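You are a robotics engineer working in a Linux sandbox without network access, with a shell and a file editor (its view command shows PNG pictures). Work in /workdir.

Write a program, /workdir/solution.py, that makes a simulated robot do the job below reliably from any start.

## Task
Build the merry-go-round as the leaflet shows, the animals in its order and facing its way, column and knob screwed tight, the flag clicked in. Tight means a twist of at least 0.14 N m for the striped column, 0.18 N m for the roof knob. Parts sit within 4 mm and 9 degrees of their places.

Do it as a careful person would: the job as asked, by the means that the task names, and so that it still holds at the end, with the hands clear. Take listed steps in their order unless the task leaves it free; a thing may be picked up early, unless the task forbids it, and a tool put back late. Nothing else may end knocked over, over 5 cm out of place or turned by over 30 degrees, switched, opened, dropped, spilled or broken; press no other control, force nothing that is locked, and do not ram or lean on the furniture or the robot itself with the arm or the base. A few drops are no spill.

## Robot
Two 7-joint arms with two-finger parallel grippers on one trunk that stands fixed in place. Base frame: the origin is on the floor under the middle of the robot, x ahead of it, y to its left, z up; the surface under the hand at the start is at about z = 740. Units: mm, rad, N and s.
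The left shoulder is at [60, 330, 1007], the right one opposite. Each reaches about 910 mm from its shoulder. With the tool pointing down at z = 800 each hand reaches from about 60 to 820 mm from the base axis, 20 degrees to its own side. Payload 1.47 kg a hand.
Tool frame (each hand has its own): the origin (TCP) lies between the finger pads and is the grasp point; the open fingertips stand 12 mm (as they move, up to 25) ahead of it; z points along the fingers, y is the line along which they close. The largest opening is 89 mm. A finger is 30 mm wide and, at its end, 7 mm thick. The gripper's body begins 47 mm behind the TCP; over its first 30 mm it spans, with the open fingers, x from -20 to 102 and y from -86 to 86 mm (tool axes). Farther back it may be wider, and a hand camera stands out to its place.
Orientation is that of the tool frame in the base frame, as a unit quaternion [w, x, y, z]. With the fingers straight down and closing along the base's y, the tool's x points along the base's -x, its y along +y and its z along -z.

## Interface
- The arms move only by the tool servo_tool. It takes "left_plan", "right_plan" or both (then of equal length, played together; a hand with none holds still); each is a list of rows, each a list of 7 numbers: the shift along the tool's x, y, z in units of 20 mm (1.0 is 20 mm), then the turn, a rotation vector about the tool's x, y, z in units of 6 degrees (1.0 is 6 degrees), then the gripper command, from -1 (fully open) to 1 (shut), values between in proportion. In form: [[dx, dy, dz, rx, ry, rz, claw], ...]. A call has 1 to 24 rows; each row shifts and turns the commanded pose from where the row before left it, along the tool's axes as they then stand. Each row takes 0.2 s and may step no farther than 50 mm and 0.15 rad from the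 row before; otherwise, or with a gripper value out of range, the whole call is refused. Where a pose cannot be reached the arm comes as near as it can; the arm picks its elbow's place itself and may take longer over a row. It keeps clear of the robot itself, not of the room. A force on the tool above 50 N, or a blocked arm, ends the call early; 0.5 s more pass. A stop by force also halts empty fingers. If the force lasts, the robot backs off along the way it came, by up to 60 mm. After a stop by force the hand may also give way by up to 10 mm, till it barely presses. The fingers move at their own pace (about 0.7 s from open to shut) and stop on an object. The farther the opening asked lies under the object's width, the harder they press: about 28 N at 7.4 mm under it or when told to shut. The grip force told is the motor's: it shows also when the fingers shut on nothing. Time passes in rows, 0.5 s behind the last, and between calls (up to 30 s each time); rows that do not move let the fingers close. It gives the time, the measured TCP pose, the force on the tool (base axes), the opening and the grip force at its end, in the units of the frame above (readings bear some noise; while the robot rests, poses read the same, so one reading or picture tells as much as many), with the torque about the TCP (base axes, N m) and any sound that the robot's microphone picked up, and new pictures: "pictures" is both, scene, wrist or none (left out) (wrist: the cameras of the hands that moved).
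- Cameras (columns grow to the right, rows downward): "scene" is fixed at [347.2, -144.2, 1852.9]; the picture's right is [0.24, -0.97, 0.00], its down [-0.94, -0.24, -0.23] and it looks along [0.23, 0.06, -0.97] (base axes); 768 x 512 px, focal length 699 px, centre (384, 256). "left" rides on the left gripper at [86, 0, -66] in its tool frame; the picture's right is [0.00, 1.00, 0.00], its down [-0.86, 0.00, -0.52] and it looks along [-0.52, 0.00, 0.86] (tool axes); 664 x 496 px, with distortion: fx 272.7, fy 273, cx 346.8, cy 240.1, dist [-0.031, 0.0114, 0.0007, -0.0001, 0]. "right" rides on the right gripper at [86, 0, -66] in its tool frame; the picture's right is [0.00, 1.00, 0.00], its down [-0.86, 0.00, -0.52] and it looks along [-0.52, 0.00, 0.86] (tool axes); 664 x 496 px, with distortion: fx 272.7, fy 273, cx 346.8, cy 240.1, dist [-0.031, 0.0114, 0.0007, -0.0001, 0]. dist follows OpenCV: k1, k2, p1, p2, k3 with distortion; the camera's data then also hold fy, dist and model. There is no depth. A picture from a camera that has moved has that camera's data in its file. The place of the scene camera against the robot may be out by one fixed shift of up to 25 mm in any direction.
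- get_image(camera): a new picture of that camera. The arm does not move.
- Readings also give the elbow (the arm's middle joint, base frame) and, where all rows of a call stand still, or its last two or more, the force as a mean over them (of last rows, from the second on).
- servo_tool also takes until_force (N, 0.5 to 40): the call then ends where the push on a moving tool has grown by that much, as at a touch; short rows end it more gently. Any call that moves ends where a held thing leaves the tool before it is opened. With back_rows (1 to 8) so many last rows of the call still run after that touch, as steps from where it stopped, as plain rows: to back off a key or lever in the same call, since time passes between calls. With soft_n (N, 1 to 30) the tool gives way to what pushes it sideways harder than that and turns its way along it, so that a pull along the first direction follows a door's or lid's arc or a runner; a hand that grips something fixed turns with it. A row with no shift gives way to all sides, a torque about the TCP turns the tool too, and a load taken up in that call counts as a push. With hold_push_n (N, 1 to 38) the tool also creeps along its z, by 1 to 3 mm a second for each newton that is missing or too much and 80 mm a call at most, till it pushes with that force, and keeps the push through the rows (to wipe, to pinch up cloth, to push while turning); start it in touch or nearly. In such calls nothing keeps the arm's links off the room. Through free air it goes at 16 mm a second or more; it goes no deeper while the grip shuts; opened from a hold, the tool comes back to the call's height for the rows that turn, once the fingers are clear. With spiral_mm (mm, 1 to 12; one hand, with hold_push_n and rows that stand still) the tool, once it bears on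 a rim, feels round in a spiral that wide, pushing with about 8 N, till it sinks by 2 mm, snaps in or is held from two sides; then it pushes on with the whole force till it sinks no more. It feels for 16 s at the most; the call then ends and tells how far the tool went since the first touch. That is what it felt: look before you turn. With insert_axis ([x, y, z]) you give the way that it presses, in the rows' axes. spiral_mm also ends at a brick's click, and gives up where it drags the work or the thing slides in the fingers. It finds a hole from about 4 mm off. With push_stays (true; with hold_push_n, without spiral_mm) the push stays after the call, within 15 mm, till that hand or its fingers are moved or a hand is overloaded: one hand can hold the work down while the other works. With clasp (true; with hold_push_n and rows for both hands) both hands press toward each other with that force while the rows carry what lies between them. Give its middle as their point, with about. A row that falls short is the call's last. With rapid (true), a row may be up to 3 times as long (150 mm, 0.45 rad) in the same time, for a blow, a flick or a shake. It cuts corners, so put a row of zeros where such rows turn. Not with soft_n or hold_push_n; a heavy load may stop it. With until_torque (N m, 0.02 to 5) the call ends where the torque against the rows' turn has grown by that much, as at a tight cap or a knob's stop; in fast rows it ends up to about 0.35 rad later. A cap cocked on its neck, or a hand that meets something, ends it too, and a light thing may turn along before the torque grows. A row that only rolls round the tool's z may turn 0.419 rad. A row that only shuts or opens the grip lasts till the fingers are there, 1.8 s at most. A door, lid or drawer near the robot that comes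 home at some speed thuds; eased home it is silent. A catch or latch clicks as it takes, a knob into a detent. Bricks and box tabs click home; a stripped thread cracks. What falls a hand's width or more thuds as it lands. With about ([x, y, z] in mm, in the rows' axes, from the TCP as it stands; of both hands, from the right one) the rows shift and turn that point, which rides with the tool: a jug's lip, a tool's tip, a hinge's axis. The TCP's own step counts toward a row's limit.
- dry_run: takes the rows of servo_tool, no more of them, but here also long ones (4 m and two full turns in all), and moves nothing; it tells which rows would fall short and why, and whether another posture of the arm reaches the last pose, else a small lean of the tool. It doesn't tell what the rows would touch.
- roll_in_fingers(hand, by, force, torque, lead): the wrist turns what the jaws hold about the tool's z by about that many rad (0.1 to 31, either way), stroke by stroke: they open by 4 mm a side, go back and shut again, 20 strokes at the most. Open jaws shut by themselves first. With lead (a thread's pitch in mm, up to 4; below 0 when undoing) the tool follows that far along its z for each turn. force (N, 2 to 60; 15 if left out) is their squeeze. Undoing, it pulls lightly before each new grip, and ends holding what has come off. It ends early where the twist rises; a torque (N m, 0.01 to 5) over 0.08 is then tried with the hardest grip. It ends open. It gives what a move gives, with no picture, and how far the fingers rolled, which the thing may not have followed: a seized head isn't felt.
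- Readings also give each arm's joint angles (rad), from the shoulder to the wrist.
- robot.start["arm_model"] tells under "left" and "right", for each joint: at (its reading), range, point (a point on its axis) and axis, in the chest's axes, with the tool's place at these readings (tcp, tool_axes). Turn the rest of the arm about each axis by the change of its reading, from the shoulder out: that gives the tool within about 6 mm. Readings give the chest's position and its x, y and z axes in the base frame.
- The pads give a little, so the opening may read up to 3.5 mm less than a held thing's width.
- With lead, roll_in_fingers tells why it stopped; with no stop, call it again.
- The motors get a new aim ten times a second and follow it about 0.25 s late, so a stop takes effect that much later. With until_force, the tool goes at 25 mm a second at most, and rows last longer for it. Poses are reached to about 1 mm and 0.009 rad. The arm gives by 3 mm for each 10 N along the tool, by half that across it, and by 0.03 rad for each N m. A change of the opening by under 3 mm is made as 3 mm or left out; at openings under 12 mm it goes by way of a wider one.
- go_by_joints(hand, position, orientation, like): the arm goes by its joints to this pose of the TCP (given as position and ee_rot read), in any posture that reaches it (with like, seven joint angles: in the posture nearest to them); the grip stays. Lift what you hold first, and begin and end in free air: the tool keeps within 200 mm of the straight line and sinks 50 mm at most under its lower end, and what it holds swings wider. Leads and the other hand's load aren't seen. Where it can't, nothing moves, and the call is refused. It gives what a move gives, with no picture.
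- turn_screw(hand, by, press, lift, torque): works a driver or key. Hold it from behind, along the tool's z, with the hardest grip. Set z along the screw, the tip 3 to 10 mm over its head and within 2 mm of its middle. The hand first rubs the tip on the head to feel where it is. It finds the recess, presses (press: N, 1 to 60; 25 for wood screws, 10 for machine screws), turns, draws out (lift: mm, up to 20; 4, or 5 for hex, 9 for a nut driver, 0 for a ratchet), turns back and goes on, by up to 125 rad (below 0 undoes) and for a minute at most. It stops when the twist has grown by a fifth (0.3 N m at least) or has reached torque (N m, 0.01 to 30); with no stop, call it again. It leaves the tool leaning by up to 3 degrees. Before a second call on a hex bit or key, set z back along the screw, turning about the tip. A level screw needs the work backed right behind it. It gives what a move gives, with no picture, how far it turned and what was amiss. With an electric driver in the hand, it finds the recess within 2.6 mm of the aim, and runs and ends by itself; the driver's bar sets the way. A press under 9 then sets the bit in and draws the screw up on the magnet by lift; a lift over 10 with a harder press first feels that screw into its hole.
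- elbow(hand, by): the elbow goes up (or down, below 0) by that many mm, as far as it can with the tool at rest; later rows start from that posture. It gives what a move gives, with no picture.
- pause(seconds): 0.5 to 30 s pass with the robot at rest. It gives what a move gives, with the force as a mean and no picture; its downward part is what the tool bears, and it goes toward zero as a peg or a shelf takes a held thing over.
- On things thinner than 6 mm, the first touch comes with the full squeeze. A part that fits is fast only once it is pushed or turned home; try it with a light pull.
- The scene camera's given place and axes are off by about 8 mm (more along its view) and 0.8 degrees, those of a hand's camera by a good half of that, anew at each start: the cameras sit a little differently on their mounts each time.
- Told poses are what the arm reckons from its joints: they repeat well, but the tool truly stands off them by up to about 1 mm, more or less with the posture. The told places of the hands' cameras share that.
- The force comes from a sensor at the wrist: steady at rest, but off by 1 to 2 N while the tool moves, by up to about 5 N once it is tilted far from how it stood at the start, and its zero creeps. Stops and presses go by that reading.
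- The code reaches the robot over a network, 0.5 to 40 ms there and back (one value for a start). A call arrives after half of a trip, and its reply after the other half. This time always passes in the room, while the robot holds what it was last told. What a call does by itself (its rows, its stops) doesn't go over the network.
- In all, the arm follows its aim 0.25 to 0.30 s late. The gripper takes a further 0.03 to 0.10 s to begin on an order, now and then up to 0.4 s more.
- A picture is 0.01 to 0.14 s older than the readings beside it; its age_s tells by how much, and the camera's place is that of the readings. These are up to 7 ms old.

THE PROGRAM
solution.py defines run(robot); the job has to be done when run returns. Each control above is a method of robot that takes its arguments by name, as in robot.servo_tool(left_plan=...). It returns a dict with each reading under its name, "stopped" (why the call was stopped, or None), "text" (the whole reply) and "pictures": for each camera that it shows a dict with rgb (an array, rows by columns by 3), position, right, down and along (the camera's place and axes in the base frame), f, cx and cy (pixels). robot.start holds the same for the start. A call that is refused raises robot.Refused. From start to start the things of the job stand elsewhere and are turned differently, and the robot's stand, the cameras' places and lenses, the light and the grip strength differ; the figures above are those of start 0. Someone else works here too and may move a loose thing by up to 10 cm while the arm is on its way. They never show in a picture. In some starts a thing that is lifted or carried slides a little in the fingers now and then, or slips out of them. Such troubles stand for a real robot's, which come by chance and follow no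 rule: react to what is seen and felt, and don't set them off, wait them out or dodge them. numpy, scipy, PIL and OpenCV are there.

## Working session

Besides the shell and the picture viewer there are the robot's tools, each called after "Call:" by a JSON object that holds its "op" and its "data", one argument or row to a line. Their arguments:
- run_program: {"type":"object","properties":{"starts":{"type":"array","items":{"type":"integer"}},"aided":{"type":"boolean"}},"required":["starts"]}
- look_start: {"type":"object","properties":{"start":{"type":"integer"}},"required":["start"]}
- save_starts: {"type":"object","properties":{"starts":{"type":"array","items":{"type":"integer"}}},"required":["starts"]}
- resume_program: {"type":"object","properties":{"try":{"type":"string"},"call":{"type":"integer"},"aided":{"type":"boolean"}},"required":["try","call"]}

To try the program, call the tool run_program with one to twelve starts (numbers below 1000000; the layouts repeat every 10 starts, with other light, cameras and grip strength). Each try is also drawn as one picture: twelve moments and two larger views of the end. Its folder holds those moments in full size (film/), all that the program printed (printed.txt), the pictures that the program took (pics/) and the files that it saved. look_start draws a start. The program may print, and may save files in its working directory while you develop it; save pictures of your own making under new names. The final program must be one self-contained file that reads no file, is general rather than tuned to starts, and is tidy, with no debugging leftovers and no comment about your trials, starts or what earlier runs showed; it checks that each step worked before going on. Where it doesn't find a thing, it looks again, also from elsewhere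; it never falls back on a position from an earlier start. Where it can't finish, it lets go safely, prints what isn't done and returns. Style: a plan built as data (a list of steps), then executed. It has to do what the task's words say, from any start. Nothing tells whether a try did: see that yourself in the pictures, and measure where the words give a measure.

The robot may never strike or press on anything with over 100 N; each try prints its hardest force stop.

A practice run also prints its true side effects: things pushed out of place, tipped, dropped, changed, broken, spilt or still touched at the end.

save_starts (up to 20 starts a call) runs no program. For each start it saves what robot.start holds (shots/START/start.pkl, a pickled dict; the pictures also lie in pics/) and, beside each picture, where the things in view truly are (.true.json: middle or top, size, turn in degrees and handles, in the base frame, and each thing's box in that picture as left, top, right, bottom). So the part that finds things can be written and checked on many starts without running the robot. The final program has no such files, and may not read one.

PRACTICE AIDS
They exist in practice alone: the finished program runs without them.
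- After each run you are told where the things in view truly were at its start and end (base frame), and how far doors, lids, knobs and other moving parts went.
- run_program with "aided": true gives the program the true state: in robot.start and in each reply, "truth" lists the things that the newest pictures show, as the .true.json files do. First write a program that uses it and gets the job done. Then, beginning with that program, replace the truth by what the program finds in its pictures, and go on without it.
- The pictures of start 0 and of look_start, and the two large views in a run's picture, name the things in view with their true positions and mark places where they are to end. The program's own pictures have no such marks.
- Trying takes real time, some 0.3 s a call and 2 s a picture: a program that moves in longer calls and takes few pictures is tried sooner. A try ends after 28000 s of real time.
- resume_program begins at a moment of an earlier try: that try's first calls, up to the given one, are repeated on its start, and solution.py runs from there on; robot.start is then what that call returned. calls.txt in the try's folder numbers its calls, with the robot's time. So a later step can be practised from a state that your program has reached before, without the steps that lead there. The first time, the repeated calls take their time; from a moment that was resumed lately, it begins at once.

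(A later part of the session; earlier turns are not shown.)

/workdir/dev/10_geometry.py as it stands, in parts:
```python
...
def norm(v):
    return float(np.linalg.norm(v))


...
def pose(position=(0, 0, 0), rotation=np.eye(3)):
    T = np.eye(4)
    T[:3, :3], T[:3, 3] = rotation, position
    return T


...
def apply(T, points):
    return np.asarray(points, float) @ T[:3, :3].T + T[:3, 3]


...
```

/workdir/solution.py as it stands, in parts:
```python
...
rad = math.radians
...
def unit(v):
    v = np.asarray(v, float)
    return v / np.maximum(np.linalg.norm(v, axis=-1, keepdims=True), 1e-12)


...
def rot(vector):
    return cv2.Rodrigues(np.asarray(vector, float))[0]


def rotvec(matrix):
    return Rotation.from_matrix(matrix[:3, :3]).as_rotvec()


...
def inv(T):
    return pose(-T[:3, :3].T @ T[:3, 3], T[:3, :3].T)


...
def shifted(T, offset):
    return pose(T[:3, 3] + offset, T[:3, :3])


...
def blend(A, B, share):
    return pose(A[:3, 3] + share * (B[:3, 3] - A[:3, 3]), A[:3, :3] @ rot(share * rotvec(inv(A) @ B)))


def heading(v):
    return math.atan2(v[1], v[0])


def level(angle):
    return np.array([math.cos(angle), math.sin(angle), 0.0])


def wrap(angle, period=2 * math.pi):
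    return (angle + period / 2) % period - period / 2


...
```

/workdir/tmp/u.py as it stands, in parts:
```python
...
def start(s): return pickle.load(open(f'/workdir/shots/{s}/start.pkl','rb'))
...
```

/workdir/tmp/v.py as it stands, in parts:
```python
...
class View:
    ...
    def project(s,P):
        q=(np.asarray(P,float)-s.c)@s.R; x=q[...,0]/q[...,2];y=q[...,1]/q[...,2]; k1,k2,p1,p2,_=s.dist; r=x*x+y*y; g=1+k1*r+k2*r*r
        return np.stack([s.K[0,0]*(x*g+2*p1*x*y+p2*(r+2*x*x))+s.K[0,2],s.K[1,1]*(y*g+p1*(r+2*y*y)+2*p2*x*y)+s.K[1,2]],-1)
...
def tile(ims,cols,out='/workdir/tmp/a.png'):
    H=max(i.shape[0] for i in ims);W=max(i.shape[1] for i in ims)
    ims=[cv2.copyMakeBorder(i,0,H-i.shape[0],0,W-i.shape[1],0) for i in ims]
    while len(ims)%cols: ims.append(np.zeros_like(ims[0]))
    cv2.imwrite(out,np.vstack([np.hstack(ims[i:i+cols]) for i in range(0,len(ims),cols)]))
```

View /workdir/tmp/a.png

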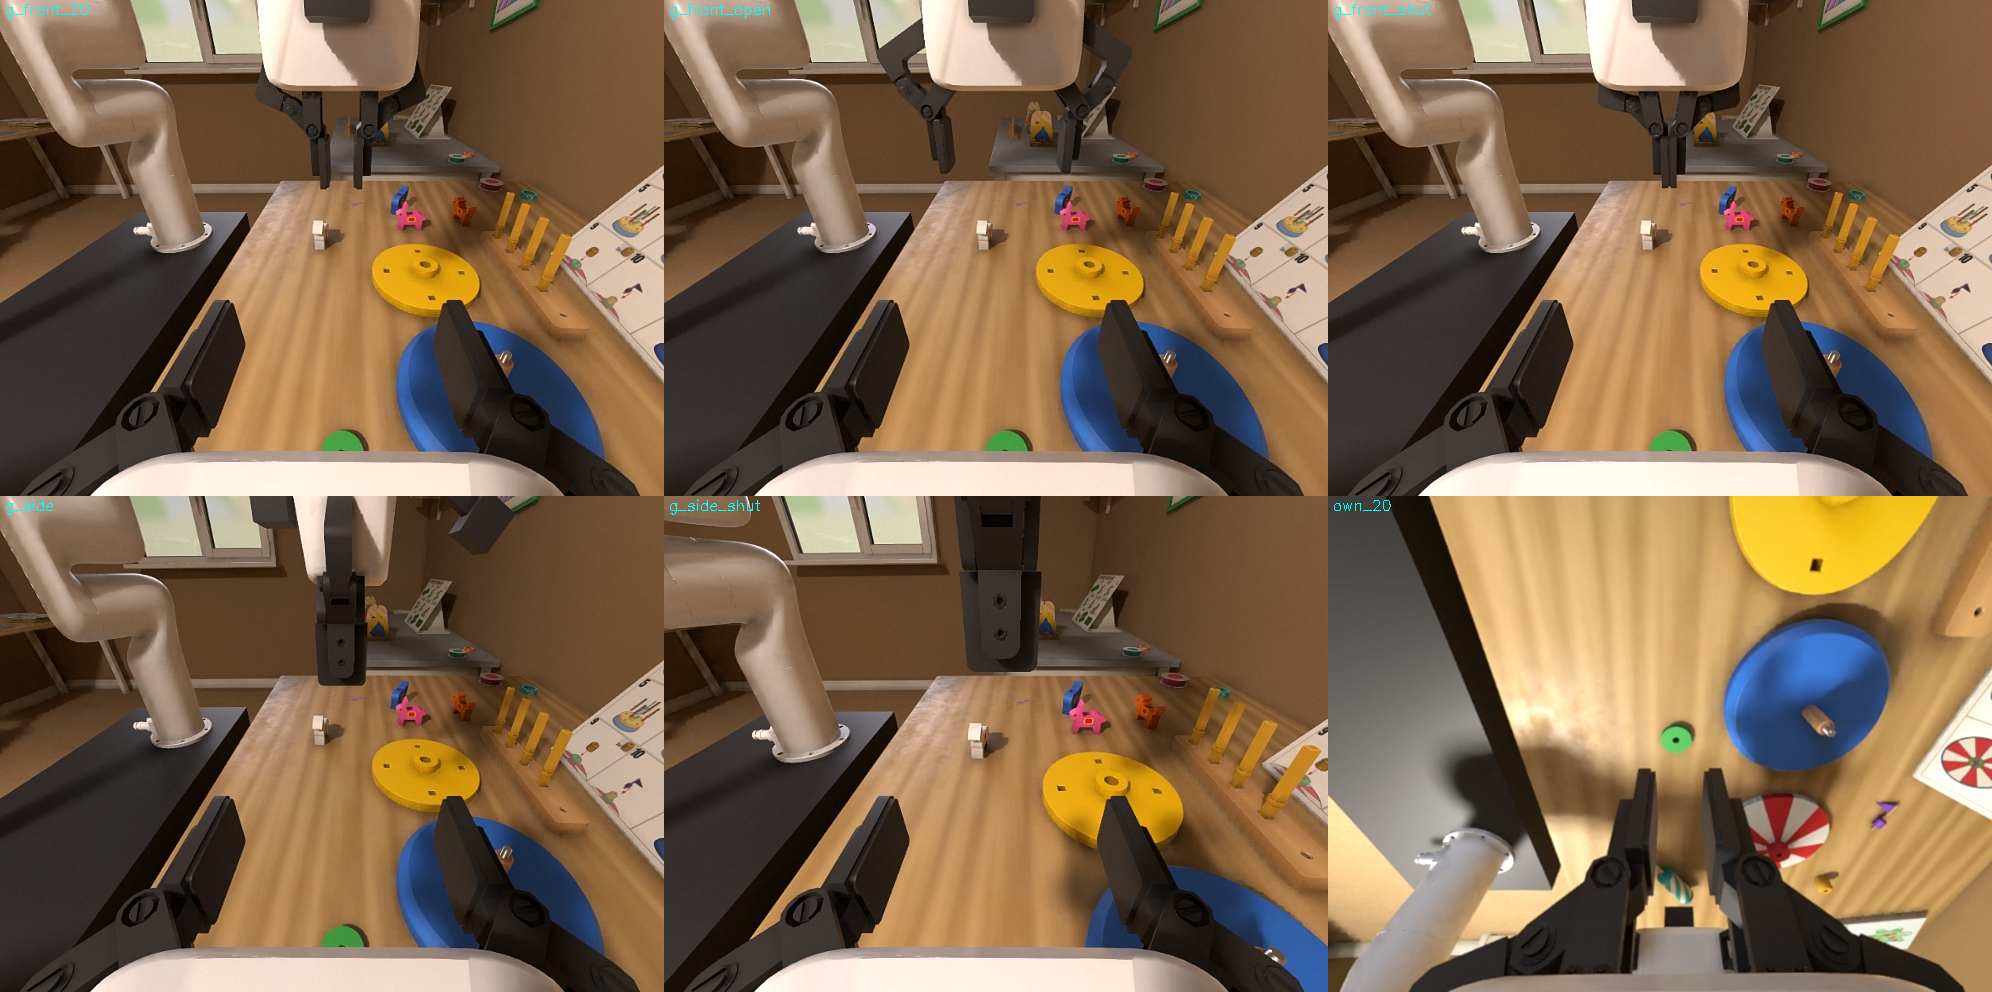

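```bash
cd /workdir; grep -n "g_front\|g_side" -B3 runs/006_start5/solution.py | cut -c1-260 | head -20; python3 -c "
import pickle
p=pickle.load(open('runs/006_start5/g_side.pkl','rb')); print([k for k in p]); print({k:v for k,v in p.items() if k in ('tool','gap','other','L','R')})"; grep -n "def pic" -A4 runs/006_start5/solution.py | cut -c1-250
```

```text
104-    def view(t,d,name):
105-        R=yawR(90,90,90); b.move('right',np.array(t)-R@np.array([80,0,d-66.]),R); b.pic('right',name)
106-    view(S,200,'none')
107:    b.move('left',S+[0,0,0],yawR(0)); view(S+[0,0,40],220,'g_side')
108:    b.move('left',S,yawR(90)); b.pic('right','g_front_open')
109:    grip(b,'left',1); b.pic('right','g_front_shut'); b.pic('left','own_shut'); grip(b,'left',0.55); b.pic('right','g_front_20'); b.pic('left','own_20'); grip(b,'left',1)
110:    b.move('left',S,yawR(0)); view(S,120,'g_side_shut'); view(S,200,'g_side_shut2')
['position', 'right', 'down', 'along', 'f', 'cx', 'cy', 'fy', 'dist', 'model', 'age_s', 'rgb', 'poses', 'gaps']
{}
41:    def pic(s,cam,name=None):
42-        r=s.r.get_image(camera=cam); p=r['pictures'][cam]
43-        if name:
44-            p=dict(p,poses={h:s.pose(h) for h in ('left','right')},gaps={h:s.last[h+'_finger_gap'] for h in ('left','right')}); pickle.dump(p,open(name+'.pkl','wb')); cv2.imwrite(name+'.png',p['rgb'][...,::-1])
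45-        return p
```

```bash
cd /workdir; cat > dev/30_gripper.py <<'E'
# ---------------------------------------------------------------------------------------------------- the gripper

FULL_GAP = 88.9


def fingertip(gap):
    """How far the fingertips stand ahead of the TCP: they swing on links of 55 mm."""
    return math.sqrt(55.0 ** 2 - (gap / 2 - 8.9) ** 2) - 29.9


def hand_boxes(gap):
    """Boxes (lowest and highest corner, tool frame) round the hand; the first two are the finger pads."""
    y, tip = gap / 2, fingertip(gap)
    finger = [(15.5, y, y + 7, tip - 40, tip), (9, y + 4, y + 13, tip - 40, tip - 3),
              (14, y, y + 17, tip - 58, tip - 37), (12, y + 10, y + 34, tip - 68, tip - 46),
              (8, 20, 51 + 0.4 * gap, -100, tip - 56), (14, 4, y + 10, -70, tip - 56)]
    boxes = [((-x, min(s * y0, s * y1), z0), (x, max(s * y0, s * y1), z1))
             for x, y0, y1, z0, z1 in finger for s in (1, -1)]
    return np.array(boxes + [((-22, -44, -80), (22, 44, -47)), ((-36, -52, -160), (36, 52, -72)),
                             ((68, -16, -96), (104, 16, -54)), ((30, -8, -160), (100, 8, -84)),
                             ((-48, -48, -300), (48, 48, -150))], float)


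def box_corners(box):
    return np.array(list(itertools.product(*box.T)))


def box_distances(boxes, points):
    """Distance of each point from each box, below 0 inside."""
    outside = np.abs(points[:, None] - boxes.mean(1)) - (boxes[:, 1] - boxes[:, 0]) / 2
    return np.linalg.norm(np.maximum(outside, 0), axis=2) + np.minimum(outside.max(2), 0)


E
cat > tmp/g1.py <<'E'
import sys; sys.path.insert(0,'/workdir/tmp')
from v import *
for f in ('10_geometry','30_gripper'): exec(open(f'/workdir/dev/{f}.py').read())
m=np.load('/workdir/runs/006_start5/m.npy'); ims=[]
print([round(fingertip(g),1) for g in (0,10,20,32,60,88.9)])
for n,k in (('g_front_20',1),('g_front_open',1),('g_front_shut',1),('g_side',1),('g_side_shut2',1),('own_20',0)):
    v=View(f'/workdir/runs/006_start5/{n}.pkl',m[k]); p,R=v.p['poses']['left']; T=pose(p,R)
    x0,y0=(200,0) if k else (200,240); S=2.5
    im=cv2.resize(v.rgb[y0:y0+230,x0:x0+290,::-1],None,fx=S,fy=S,interpolation=cv2.INTER_CUBIC); im=(255*(im/255)**.7).astype(np.uint8)
    for b in hand_boxes(v.p['gaps']['left'])[:None if k else 14]:
        P=apply(T,box_corners(b))
        if ((P-v.c)@v.R)[:,2].min()<15: continue
        uv=(v.project(P)-[x0,y0]+.5)*S
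        if abs(uv).max()<5000: cv2.polylines(im,[cv2.convexHull(uv.astype(np.int32))],True,(0,255,255),1)
    ims.append(im)
tile(ims,3)
E
python3 tmp/g1.py
```

```text
[24.4, 25.0, 25.1, 24.6, 20.9, 12.1]
```

View /workdir/tmp/a.png

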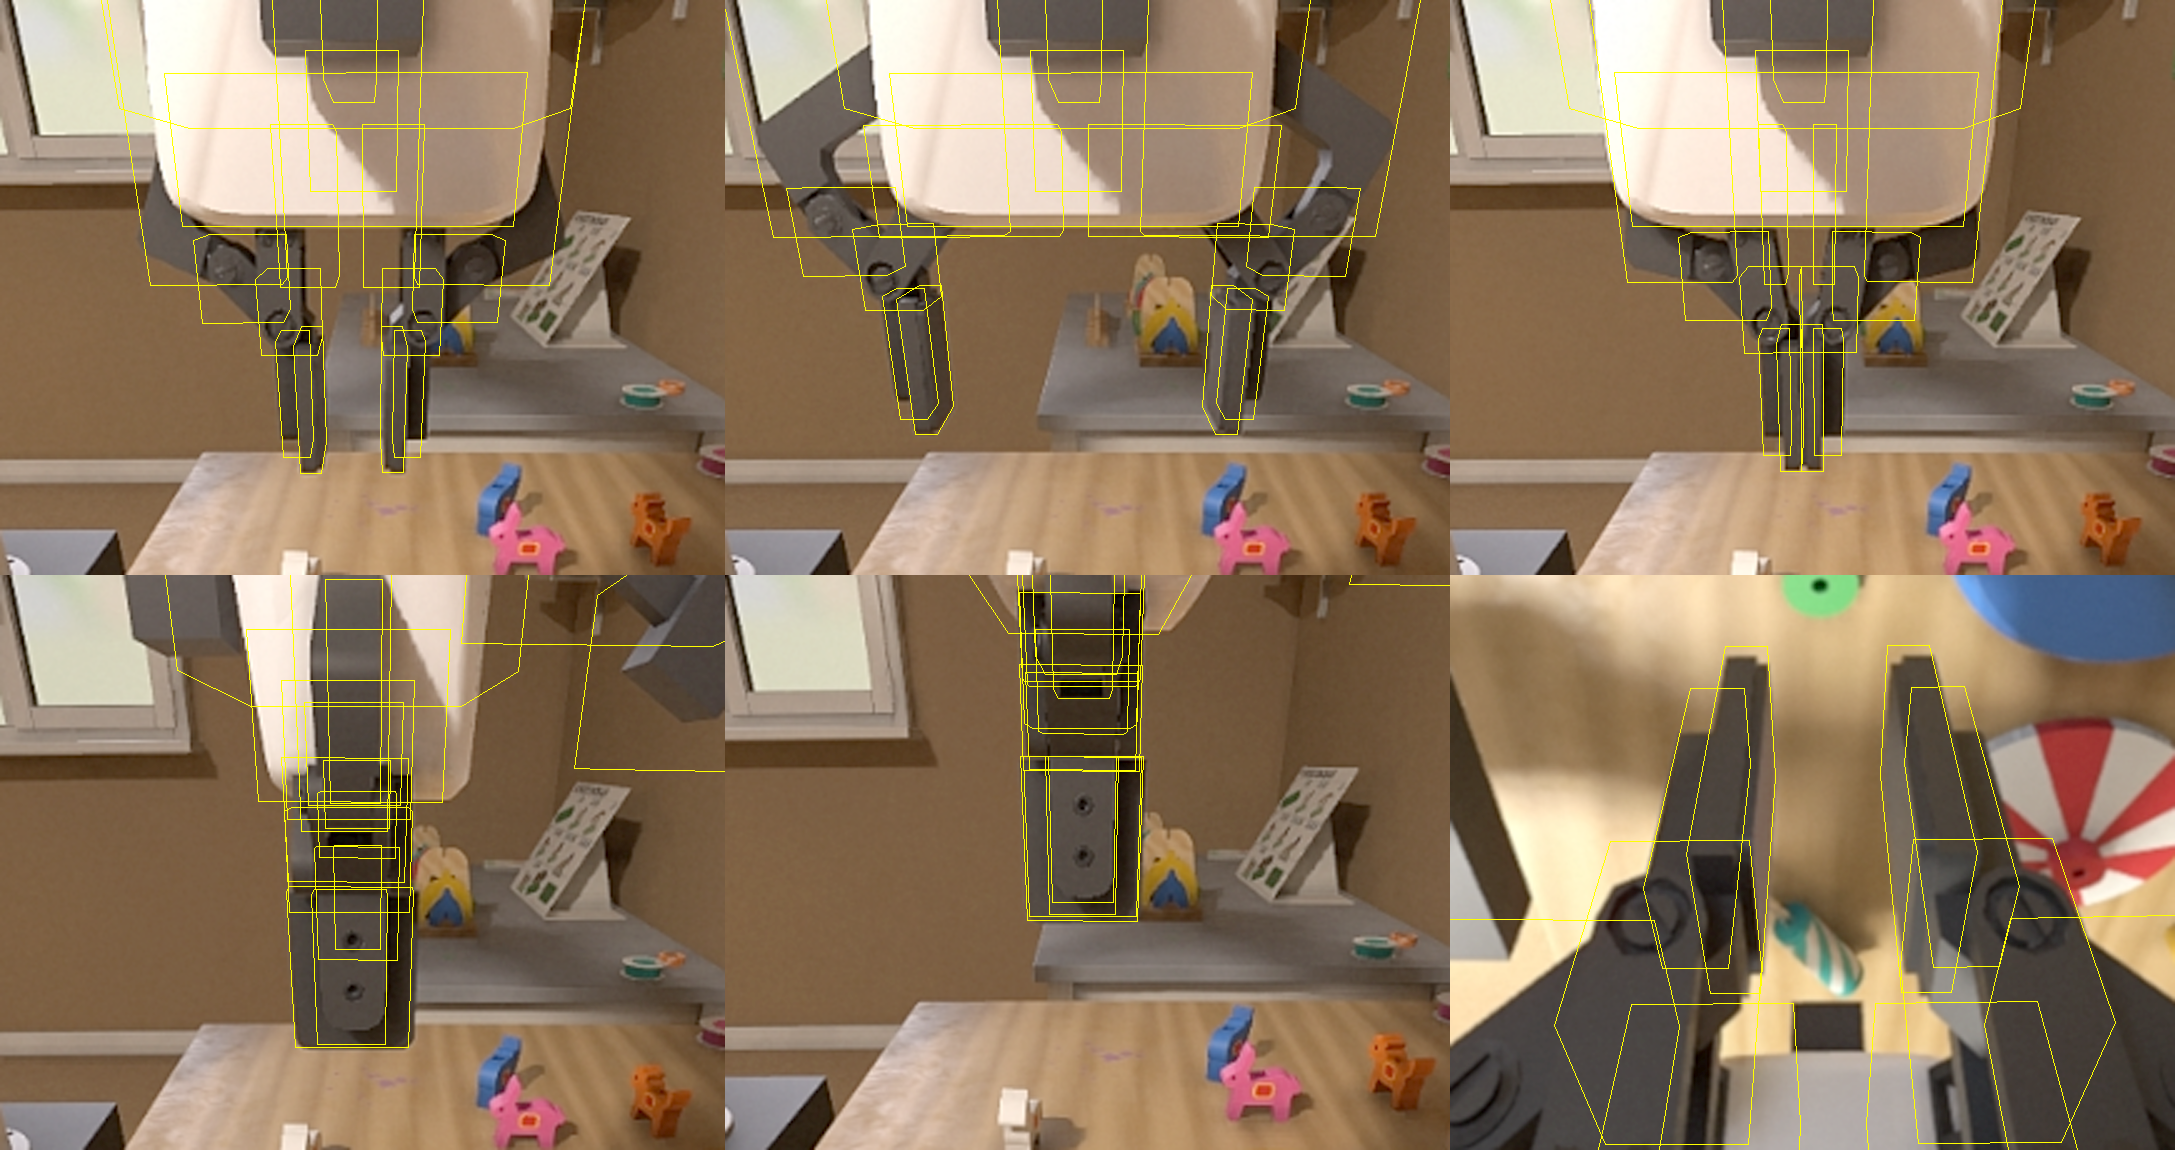

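```bash
cd /workdir; python3 - <<'E'
s=open('dev/30_gripper.py').read()
s=s.replace("- 29.9","- 30.2").replace("tip - 40, tip - 3)","tip - 40, tip - 5)").replace("51 + 0.4 * gap","52 + 0.39 * gap")
s=s.replace("""[((-22, -44, -80), (22, 44, -47)), ((-36, -52, -160), (36, 52, -72)),
                             ((68, -16, -96), (104, 16, -54)), ((30, -8, -160), (100, 8, -84)),
                             ((-48, -48, -300), (48, 48, -150))], float)""","""[((-21, -47, -80), (28, 47, -47)), ((-34, -54, -160), (38, 54, -74)),
                             ((-58, -22, -130), (-30, 22, -84)), ((68, -16, -96), (104, 16, -54)),
                             ((30, -8, -160), (100, 8, -84)), ((-48, -48, -300), (48, 48, -150))], float)""")
open('dev/30_gripper.py','w').write(s)
E
cat > dev/40_arm.py <<'E'
# ---------------------------------------------------------------------------------------------------- the arms

class Trouble(Exception):
    """A step did not work out; it may be tried again."""


def hand_rotation(facing, tilt=0.0, toward=0.0):
    """The hand pointing down with its camera on the side `facing`, then tilted to point along the heading `toward`."""
    return rot(np.cross(level(toward), Z) * tilt) @ np.c_[level(facing), np.cross(level(facing), Z), -Z]


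class Kinematics:
    """One arm's geometry, used to tell which poses it takes with ease and to sweep it from one to the next."""

    LOW = np.array([-2.9, -1.7, -1.5, 0.25, -2.2, -1.5, -2.85])
    HIGH = np.array([2.9, 1.7, 1.5, 2.44, 2.2, 2.7, 2.85])

    def __init__(self, start, side):
        model, chest = start['arm_model'][side], pose(start['chest position'], np.transpose(start['chest axes']))
        self.at = np.array(model['at'])
        self.points, self.axes = apply(chest, model['point']), unit(np.array(model['axis']) @ chest[:3, :3].T)
        self.tool = chest @ pose(model['tcp'], Rotation.from_matrix(np.transpose(model['tool_axes'])).as_matrix())
        self.shoulder = self.points[0]

    def forward(self, q):
        """Tool poses, and the joints' places and axes, for rows of joint angles."""
        T, points, axes = np.tile(np.eye(4), (len(q), 1, 1)), [], []
        for k in range(7):
            axes.append(T[:, :3, :3] @ self.axes[k])
            points.append(T[:, :3, :3] @ self.points[k] + T[:, :3, 3])
            T[:, :3, :3] = T[:, :3, :3] @ Rotation.from_rotvec(np.outer(q[:, k] - self.at[k], self.axes[k])).as_matrix()
            T[:, :3, 3] = points[-1] - T[:, :3, :3] @ self.points[k]
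        return T @ self.tool, np.stack(points, 1), np.stack(axes, 1)

    def solve(self, poses):
        """Joint angles with the elbow up for each pose, and the strain they mean (inf where it is out of reach)."""
        poses = np.array(poses)
        wrist = poses[:, :3, 3] - 247 * poses[:, :3, 2] - self.shoulder
        q = np.tile([0, 0.2, 0, 1.4, 0, 0.8, 0], (len(poses), 1))
        q[:, 0] = np.arctan2(wrist[:, 1], wrist[:, 0]) * np.sign(self.axes[0, 2])
        pull = 1e-4 * np.array([0, 0, 3, 0, 1, 0, 0])
        for damping in np.geomspace(0.1, 2e-4, 22):
            T, points, axes = self.forward(q)
            turn = Rotation.from_matrix(poses[:, :3, :3] @ T[:, :3, :3].transpose(0, 2, 1)).as_rotvec()
            error = np.c_[(poses[:, :3, 3] - T[:, :3, 3]) / 200, turn]
            J = np.concatenate([np.cross(axes, T[:, None, :3, 3] - points) / 200, axes], 2)
            step = np.linalg.solve(J @ J.transpose(0, 2, 1) + np.diag(pull + damping),
                                   J @ error[..., None] - (pull * q)[..., None])[..., 0]
            q += step / np.maximum(1, np.abs(step).max(1, keepdims=True) / 0.6)
            q[:, :6], q[:, 6] = np.clip(q[:, :6], self.LOW[:6], self.HIGH[:6]), wrap(q[:, 6])
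        strain = ((q[:, 6] / 2.6) ** 4 + (q[:, 4] / 1.6) ** 4 + (q[:, 2] / 1.0) ** 2
                  + (np.maximum(q[:, 3] - 1.9, 0) / 0.6) ** 2 + (np.maximum(-q[:, 5] - 0.9, 0) / 0.6) ** 2)
        reached = (np.linalg.norm(error, axis=1) < 0.004) & (np.abs(q[:, 6]) < self.HIGH[6])
        return q, np.where(reached, strain, np.inf)

    def sweep(self, A, B, qa, qb):
        """Poses from A to B along which the joints turn evenly."""
        shares = np.linspace(0, 1, 3 + int(np.abs(qb - qa).max() / 0.07))
        poses = self.forward(qa + np.outer(shares, qb - qa))[0]
        first, last = inv(poses[0]) @ A, inv(poses[-1]) @ B
        return [T @ blend(first, last, share) for T, share in zip(poses[1:], shares[1:])]


def line(A, B, step=40.0):
    """Poses in a straight line from A (left out) to B."""
    count = max(1, math.ceil(norm(B[:3, 3] - A[:3, 3]) / step), math.ceil(norm(rotvec(inv(A) @ B)) / 0.14))
    return [blend(A, B, (k + 1) / count) for k in range(count)]


class Arm:
    """One arm with its hand: the latest readings, and the calls that move it."""

    def __init__(self, robot, side):
        self.robot, self.side, self.reply = robot, side, robot.start
        self.joints = Kinematics(robot.start, side)
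        self.aim = self.tool                # the commanded pose, from which rows count
        self.claw = 1 - 2 * self.gap / FULL_GAP
        self.mount = np.zeros(6)            # how the camera sits off its told place: shift and turn
        self.load = None                    # the part in the hand ...
        self.hold = np.eye(4)               # ... and its pose in the tool frame

    def read(self, name):
        return np.array(self.reply[f'{self.side}_{name}'], float)

    @property
    def tool(self):
        return pose(self.read('position'), Rotation.from_quat(np.roll(self.read('ee_rot'), -1)).as_matrix())

    @property
    def gap(self):
        return float(self.read('finger_gap'))

    def rows(self, poses):
        steps = [inv(A) @ B for A, B in zip([self.aim] + poses, poses)]
        return [[*(step[:3, 3] / 20).tolist(), *(rotvec(step) / rad(6)).tolist(), self.claw] for step in steps]

    def can_follow(self, poses):
        poses = poses[::-math.ceil(len(poses) / 24)][::-1]
        try:
            return 'fall short' not in self.robot.dry_run(**{f'{self.side}_plan': self.rows(poses)})['text']
        except self.robot.Refused:
            return False

    def follow(self, poses, **options):
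        """Goes through the poses; tells whether it got to the last."""
        poses = [T for A, B in zip([self.aim] + poses, poses) for T in line(A, B, 48)]
        for first in range(0, len(poses), 24):
            part, before = poses[first:first + 24], self.aim
            self.reply = self.robot.servo_tool(**{f'{self.side}_plan': self.rows(part)}, **options)
            arrived = not self.reply['stopped'] and norm(self.tool[:3, 3] - part[-1][:3, 3]) < 6
            if not arrived or 'hold_push_n' in options:
                self.aim = self.tool
                return arrived
            self.aim = blend(part[-1], self.tool, min(0.7, 0.25 + norm(part[-1][:3, 3] - before[:3, 3]) / 400))
        return True

    def shift(self, offset, step=40.0, **options):
        return self.follow(line(self.aim, shifted(self.aim, offset), step), **options)

    def rest(self, rows=3, **options):
        """Stands still, which gives steady readings of the force."""
        self.reply = self.robot.servo_tool(**{f'{self.side}_plan': [[0] * 6 + [self.claw]] * rows}, **options)

    def set_gap(self, gap):
        self.claw = float(np.clip(1 - 2 * gap / FULL_GAP, -1, 1))
        self.rest(1)

    def do(self, control, **arguments):
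        """One of the robot's own routines for this hand."""
        self.reply = getattr(self.robot, control)(hand=self.side, **arguments)
        self.aim = self.tool
        if self.read('grasp_force') < 10:
            self.claw = 1 - 2 * self.gap / FULL_GAP
        return self.reply['text']


E
cat > dev/y.sh <<'E'
#!/bin/bash
# experiment build on final-style modules: y.sh 10 30 40 <<E
cd /workdir; for n in "$@"; do cat dev/${n}_*.py; done > solution.py; cat dev/dbg.py - >> solution.py
E
chmod +x dev/y.sh
cat > dev/dbg.py <<'E'
import pickle
def log(*a):
    with open('log.txt','a') as f: print(*a,file=f)
def truth(r,name): return [t for t in r.get('truth',[]) if name in t['name']]
def extra(l): return ' | '.join(x.split('; the commanded pose')[0] for x in l['text'].split('\n') if not x.startswith(('left_','right_','chest','time','pictures','truth')) and 'joints allow' not in x)
def say(a,tag=''):
    log(tag,a.side[0],'t',a.reply['time'],a.read('position').tolist(),'F',a.read('contact_force').tolist(),'M',a.read('torque').tolist(),'gap',a.gap,extra(a.reply))
def snap(a,name):
    r=a.robot.get_image(camera=a.side); p=r['pictures'][a.side]
    pickle.dump(dict(p,tool=a.tool,gap=a.gap,side=a.side,truth=r.get('truth')),open(name+'.pkl','wb')); return r
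E
dev/y.sh 10 30 40 <<'E'
def run(robot):
    rng=np.random.default_rng(0)
    for side,s in (('right',-1),('left',1)):
        a=Arm(robot,side); K=a.joints
        home=pose([300,s*520,1100],hand_rotation(s*0.6)); goals=[home]
        while len(goals)<22:
            p=np.array([rng.uniform(380,780),s*rng.uniform(30,550),rng.uniform(1000,1100)]); az=heading(p-K.shoulder)
            kind=len(goals)%3
            T=pose(p,hand_rotation(az+rng.uniform(-2.6,2.6),rng.uniform(0,.7),az+rng.uniform(-2,2)) if kind else hand_rotation(az+(d:=rng.uniform(-.8,.8)),rng.uniform(1.2,1.6),az+d))
            if K.solve([T])[1][0]<1.5: goals.append(T)
        for T in goals+[home]:
            q,st=K.solve([a.aim,T]); path=K.sweep(a.aim,T,*q); ok=a.can_follow(path); t0=a.reply['time']; got=ok and a.follow(path)
            log(side[0],ok,got,len(path),round(a.reply['time']-t0,1),'nom',q[1].round(1).tolist(),'is',a.read('joint angles').round(1).tolist(),'elb',a.read('elbow')[2],(a.tool[:3,3]-T[:3,3]).round(1).tolist(),extra(a.reply)[:90])
E
```

```text
(no output)
```

Call:
{"op": "run_program", "data": {
  "starts": [2]
}}

```text
start 2: the program ran to its end; ended at 372 s after 131 calls; force stops 0; side effects: none; picture: runs/023_start2/film.png
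truly, at the start (base frame, mm): merry-go-round base middle [590.0, -30.0, 783.0], turned -90.0 degrees; bearing ring middle [397.0, -479.0, 744.0], turned -77.0 degrees; round platform middle [441.0, 199.0, 756.0], turned 76.0 degrees; square pole middle [737.0, 344.0, 805.0], turned -86.0 degrees; wooden pony middle [339.0, 419.0, 773.0], turned 170.0 degrees; square pole middle [741.0, 290.0, 805.0], turned -86.0 degrees; wooden elephant middle [455.0, 372.0, 770.0], turned -151.0 degrees; square pole middle [745.0, 235.0, 805.0], turned -86.0 degrees; wooden rabbit middle [624.0, 416.0, 774.0], turned -179.0 degrees; square pole middle [748.0, 180.0, 805.0], turned -86.0 degrees; wooden lion middle [642.0, 118.0, 768.0], turned -161.0 degrees; striped roof middle [455.0, -274.0, 763.0], turned -113.0 degrees; crown ring middle [496.0, -504.0, 744.0], turned -100.0 degrees; striped column middle [720.0, -510.0, 756.0], turned 16.0 degrees; roof knob middle [758.0, -280.0, 753.0], turned 30.0 degrees; peg flag middle [610.0, -253.0, 745.0], turned -82.0 degrees
truly, at the end (base frame, mm): merry-go-round base middle [590.0, -30.0, 783.0], turned -90.0 degrees; bearing ring middle [397.0, -479.0, 744.0], turned -77.0 degrees; round platform middle [441.0, 199.0, 756.0], turned 76.0 degrees; square pole middle [737.0, 344.0, 805.0], turned -86.0 degrees; wooden pony middle [339.0, 419.0, 773.0], turned 170.0 degrees; square pole middle [741.0, 290.0, 805.0], turned -86.0 degrees; wooden elephant middle [455.0, 372.0, 770.0], turned -151.0 degrees; square pole middle [745.0, 235.0, 805.0], turned -86.0 degrees; wooden rabbit middle [624.0, 416.0, 774.0], turned -179.0 degrees; square pole middle [748.0, 180.0, 805.0], turned -86.0 degrees; wooden lion middle [642.0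, 118.0, 768.0], turned -161.0 degrees; striped roof middle [455.0, -274.0, 763.0], turned -113.0 degrees; crown ring middle [496.0, -504.0, 744.0], turned -100.0 degrees; striped column middle [720.0, -510.0, 756.0], turned 16.0 degrees; roof knob middle [758.0, -280.0, 753.0], turned 30.0 degrees; peg flag middle [610.0, -253.0, 745.0], turned -82.0 degrees
```

```bash
cd /workdir; cat runs/023_start2/log.txt | sed 's/, / /g'; cat runs/023_start2/printed.txt | tail
```

```text
r True True 41 10.1 nom [-0.7 -0.6 0.0 2.2 0.0 1.5 -0.1] is [0.1 -0.7 -0.5 2.2 -0.3 1.6 0.3] elb 1263.0 [-0.4 -0.7 -0.3] 
r True True 35 8.3 nom [0.0 0.5 0.1 1.3 0.5 1.5 2.2] is [0.3 0.6 -0.3 1.3 0.7 1.6 2.1] elb 1228.0 [0.5 0.4 -0.2] 
r True True 64 14.6 nom [0.1 0.6 -0.1 0.9 -0.4 1.9 -2.1] is [0.0 0.7 0.1 0.9 -0.5 1.9 -2.1] elb 1208.0 [-0.2 0.3 -0.1] 
r True True 46 10.6 nom [0.1 0.4 0.0 2.4 0.4 -1.2 -0.1] is [0.1 0.4 0.0 2.4 0.4 -1.2 -0.1] elb 1264.0 [-1.5 0.6 0.3] 
r True True 43 9.8 nom [-0.2 0.7 0.1 1.0 0.5 1.7 -0.1] is [-0.3 0.7 0.2 1.0 0.4 1.7 -0.1] elb 1199.9 [0.0 -0.9 0.7] 
r True True 18 4.2 nom [0.0 -0.2 0.0 2.1 -0.1 1.0 -0.4] is [-0.2 -0.2 0.2 2.1 -0.1 1.0 -0.4] elb 1303.9 [0.1 -0.5 -0.3] 
r True True 24 5.5 nom [0.6 0.1 -0.0 2.2 0.9 -0.6 -0.7] is [0.9 0.1 -0.4 2.2 0.9 -0.5 -0.6] elb 1291.0 [0.0 -0.4 0.2] 
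r True True 24 5.4 nom [-0.3 0.2 0.0 1.7 -0.1 0.9 -2.3] is [-0.4 0.2 0.2 1.7 -0.2 0.9 -2.2] elb 1287.9 [-1.0 -0.6 1.3] 
r True True 37 8.6 nom [-0.4 0.1 -0.0 1.8 -0.0 0.7 0.2] is [-0.4 0.1 -0.0 1.8 -0.0 0.7 0.2] elb 1297.0 [-0.3 0.5 0.0] 
r True True 19 4.4 nom [-0.2 0.4 -0.0 1.9 0.1 -0.5 -0.1] is [-0.0 0.4 -0.3 1.9 -0.1 -0.5 0.2] elb 1253.0 [0.7 0.9 -1.0] 
r True True 42 9.6 nom [0.0 -0.2 0.0 2.0 -0.4 1.6 2.8] is [0.1 -0.2 -0.1 2.0 -0.4 1.7 2.8] elb 1304.0 [0.1 0.2 -0.8] 
r True True 44 10.0 nom [0.2 -0.1 0.0 1.8 -0.2 1.4 -0.2] is [0.4 -0.1 -0.2 1.8 -0.2 1.4 -0.2] elb 1304.0 [0.2 0.1 -0.6] 
r True True 32 7.9 nom [0.2 0.3 -0.0 2.2 0.6 -0.8 -0.3] is [0.1 0.3 0.1 2.2 0.6 -0.8 -0.4] elb 1274.0 [-0.2 -0.4 -0.0] 
r True True 37 8.6 nom [0.0 0.6 -0.1 1.2 -0.5 1.7 0.7] is [0.5 0.7 -0.8 1.2 -0.1 1.6 0.5] elb 1204.2 [0.4 -0.3 -0.3] 
r True True 45 10.2 nom [0.2 0.5 0.0 1.1 0.1 1.5 -2.3] is [0.3 0.5 -0.0 1.1 0.1 1.5 -2.4] elb 1245.2 [-0.2 0.4 -0.9] 
r True True 40 9.2 nom [-0.0 0.2 -0.0 2.4 -0.7 -0.9 0.3] is [-1.2 0.6 1.4 2.5 -0.1 -0.6 -0.6] elb 1241.0 [0.2 -0.3 -0.1] 
r True True 32 7.7 nom [-0.2 0.1 0.0 1.6 0.3 1.3 2.0] is [0.9 0.3 -1.2 1.6 0.6 1.4 1.9] elb 1285.9 [-0.1 -0.0 -0.7] 
r True True 47 10.6 nom [0.2 -0.3 0.0 2.2 -0.0 1.1 -1.2] is [1.4 -0.6 -1.0 2.2 -0.5 1.3 -0.7] elb 1271.1 [-0.3 -0.8 -0.5] 
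r True True 32 7.6 nom [-0.2 0.5 0.0 1.9 -0.9 -1.0 0.5] is [2.0 -1.4 -1.5 1.7 -2.7 0.1 1.4] elb 1062.0 [-0.7 -0.3 -0.4] 
r True True 26 6.4 nom [0.4 0.3 -0.0 1.6 -0.0 0.7 1.6] is [2.6 -1.1 -1.4 1.5 -1.4 1.3 2.2] elb 1152.0 [0.0 -0.5 0.4] 
r True True 16 3.8 nom [0.0 -0.1 0.0 2.0 -0.4 0.8 2.6] is [1.8 -0.9 -1.2 1.9 -1.4 1.5 3.1] elb 1202.1 [0.2 -0.0 -0.6] 
r True True 37 8.6 nom [0.4 0.3 0.0 2.3 -0.2 -1.0 0.1] is [2.1 -1.2 -1.5 2.2 -2.9 0.6 1.8] elb 1123.0 [0.1 0.1 0.6] 
r True True 38 9.0 nom [-0.7 -0.6 0.0 2.2 0.0 1.5 -0.1] is [0.7 -1.0 -0.7 2.1 -0.6 1.8 0.6] elb 1203.9 [-0.3 0.9 1.3] 
l True True 39 200.0 nom [-0.7 -0.6 0.0 2.2 0.0 1.5 -0.1] is [-0.3 -0.6 -0.2 2.2 -0.1 1.5 0.1] elb 1278.1 [-0.8 -0.1 0.8] 
l True True 12 3.0 nom [-0.3 0.2 0.0 1.5 0.1 1.4 -0.8] is [-0.1 0.2 -0.2 1.5 0.1 1.4 -0.8] elb 1288.2 [0.3 -0.9 -1.2] 
l True True 22 5.0 nom [-0.1 0.3 0.1 1.5 0.5 1.1 -2.2] is [-0.1 0.3 0.1 1.5 0.5 1.1 -2.2] elb 1272.9 [-0.3 -0.2 0.5] 
l True True 38 8.8 nom [-0.3 0.4 -0.0 2.3 -0.8 -1.1 0.3] is [-1.5 1.0 1.4 2.5 -0.3 -0.6 -0.8] elb 1149.1 [-0.7 -1.0 0.1] 
l True True 34 8.0 nom [-0.3 -0.1 0.0 1.9 -0.4 1.1 -1.6] is [0.8 -0.1 -1.1 1.8 -0.5 1.2 -1.5] elb 1300.8 [0.1 0.3 -0.1] 
l True True 51 12.0 nom [0.3 -0.4 -0.0 2.1 0.2 1.3 1.9] is [0.6 -0.4 -0.3 2.1 0.1 1.3 2.0] elb 1296.8 [0.5 0.3 -0.2] 
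l True True 31 7.4 nom [0.4 0.4 -0.0 2.2 0.1 -0.8 -0.0] is [0.2 0.4 0.3 2.2 0.2 -0.8 -0.2] elb 1257.2 [0.4 0.2 -0.2] 
l True True 33 8.0 nom [0.8 -0.3 0.1 2.1 -0.6 1.4 -1.3] is [1.0 -0.3 -0.1 2.1 -0.6 1.4 -1.3] elb 1300.0 [-0.1 -0.1 -0.0] 
l True True 40 9.1 nom [0.3 -0.2 0.0 2.0 -0.6 1.2 1.4] is [0.4 -0.2 -0.1 2.0 -0.6 1.2 1.4] elb 1305.1 [0.8 0.6 0.1] 
l True True 28 6.9 nom [0.0 0.4 -0.0 2.1 0.1 -0.7 -0.1] is [0.1 0.4 -0.1 2.1 0.1 -0.7 -0.0] elb 1262.0 [-0.1 0.7 0.6] 
l True True 29 7.0 nom [0.5 0.5 -0.1 1.2 -0.4 1.3 0.4] is [0.7 0.5 -0.3 1.2 -0.3 1.2 0.4] elb 1234.0 [0.5 0.6 -0.2] 
l True True 22 5.0 nom [0.1 0.4 -0.0 1.3 -0.1 1.3 -1.0] is [0.2 0.4 -0.1 1.3 -0.1 1.3 -1.1] elb 1257.0 [0.8 -0.5 -0.2] 
l True True 32 7.8 nom [0.6 0.3 -0.0 2.2 0.7 -0.8 -0.5] is [0.7 0.3 -0.1 2.2 0.7 -0.8 -0.4] elb 1277.9 [-0.3 0.3 -0.5] 
l True True 35 8.3 nom [0.1 0.7 -0.0 0.9 -0.1 1.5 -1.2] is [0.1 0.7 -0.0 0.9 -0.1 1.5 -1.2] elb 1205.0 [-0.3 -0.1 0.3] 
l True True 48 10.8 nom [0.4 0.1 -0.0 1.5 0.0 1.5 2.0] is [0.7 0.1 -0.3 1.5 0.1 1.5 2.0] elb 1289.1 [-0.4 -0.8 0.9] 
l True True 38 8.9 nom [-0.3 0.3 -0.0 2.4 -0.7 -1.1 0.3] is [-0.5 0.3 0.3 2.4 -0.7 -1.0 0.2] elb 1274.9 [-1.0 -0.5 0.3] 
l True True 22 5.1 nom [-0.0 -0.1 -0.0 2.2 0.5 0.4 -0.1] is [-0.2 -0.1 0.1 2.2 0.5 0.4 -0.1] elb 1302.9 [0.8 -0.0 -0.3] 
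l True True 38 8.9 nom [0.4 -0.2 0.0 2.1 -0.5 0.7 2.5] is [-0.2 -0.2 0.6 2.1 -0.3 0.6 2.3] elb 1303.0 [-0.5 0.2 0.1] 
l True True 36 8.9 nom [0.3 0.4 0.0 2.4 -0.2 -1.2 0.1] is [0.9 0.5 -0.7 2.4 -0.2 -1.3 0.4] elb 1236.0 [-0.8 -0.6 -0.2] 
l True True 36 8.6 nom [0.5 0.2 -0.1 1.7 -0.7 1.2 0.4] is [0.1 0.2 0.4 1.7 -0.8 1.2 0.4] elb 1285.9 [-0.6 0.2 -0.1] 
l True True 29 7.0 nom [0.2 0.5 0.0 1.4 -0.0 1.0 -1.5] is [-0.2 0.5 0.7 1.4 -0.4 1.1 -1.3] elb 1237.1 [0.2 0.2 -0.1] 
l True True 33 7.8 nom [-0.4 0.4 -0.1 2.4 -0.7 -1.2 0.2] is [-0.2 0.4 -0.2 2.4 -0.7 -1.3 0.3] elb 1257.2 [0.5 0.4 0.4] 
l True True 41 9.4 nom [-0.7 -0.6 0.0 2.2 0.0 1.5 -0.1] is [-0.6 -0.6 -0.0 2.2 -0.0 1.5 -0.0] elb 1280.9 [-0.1 -0.4 0.6] 
```

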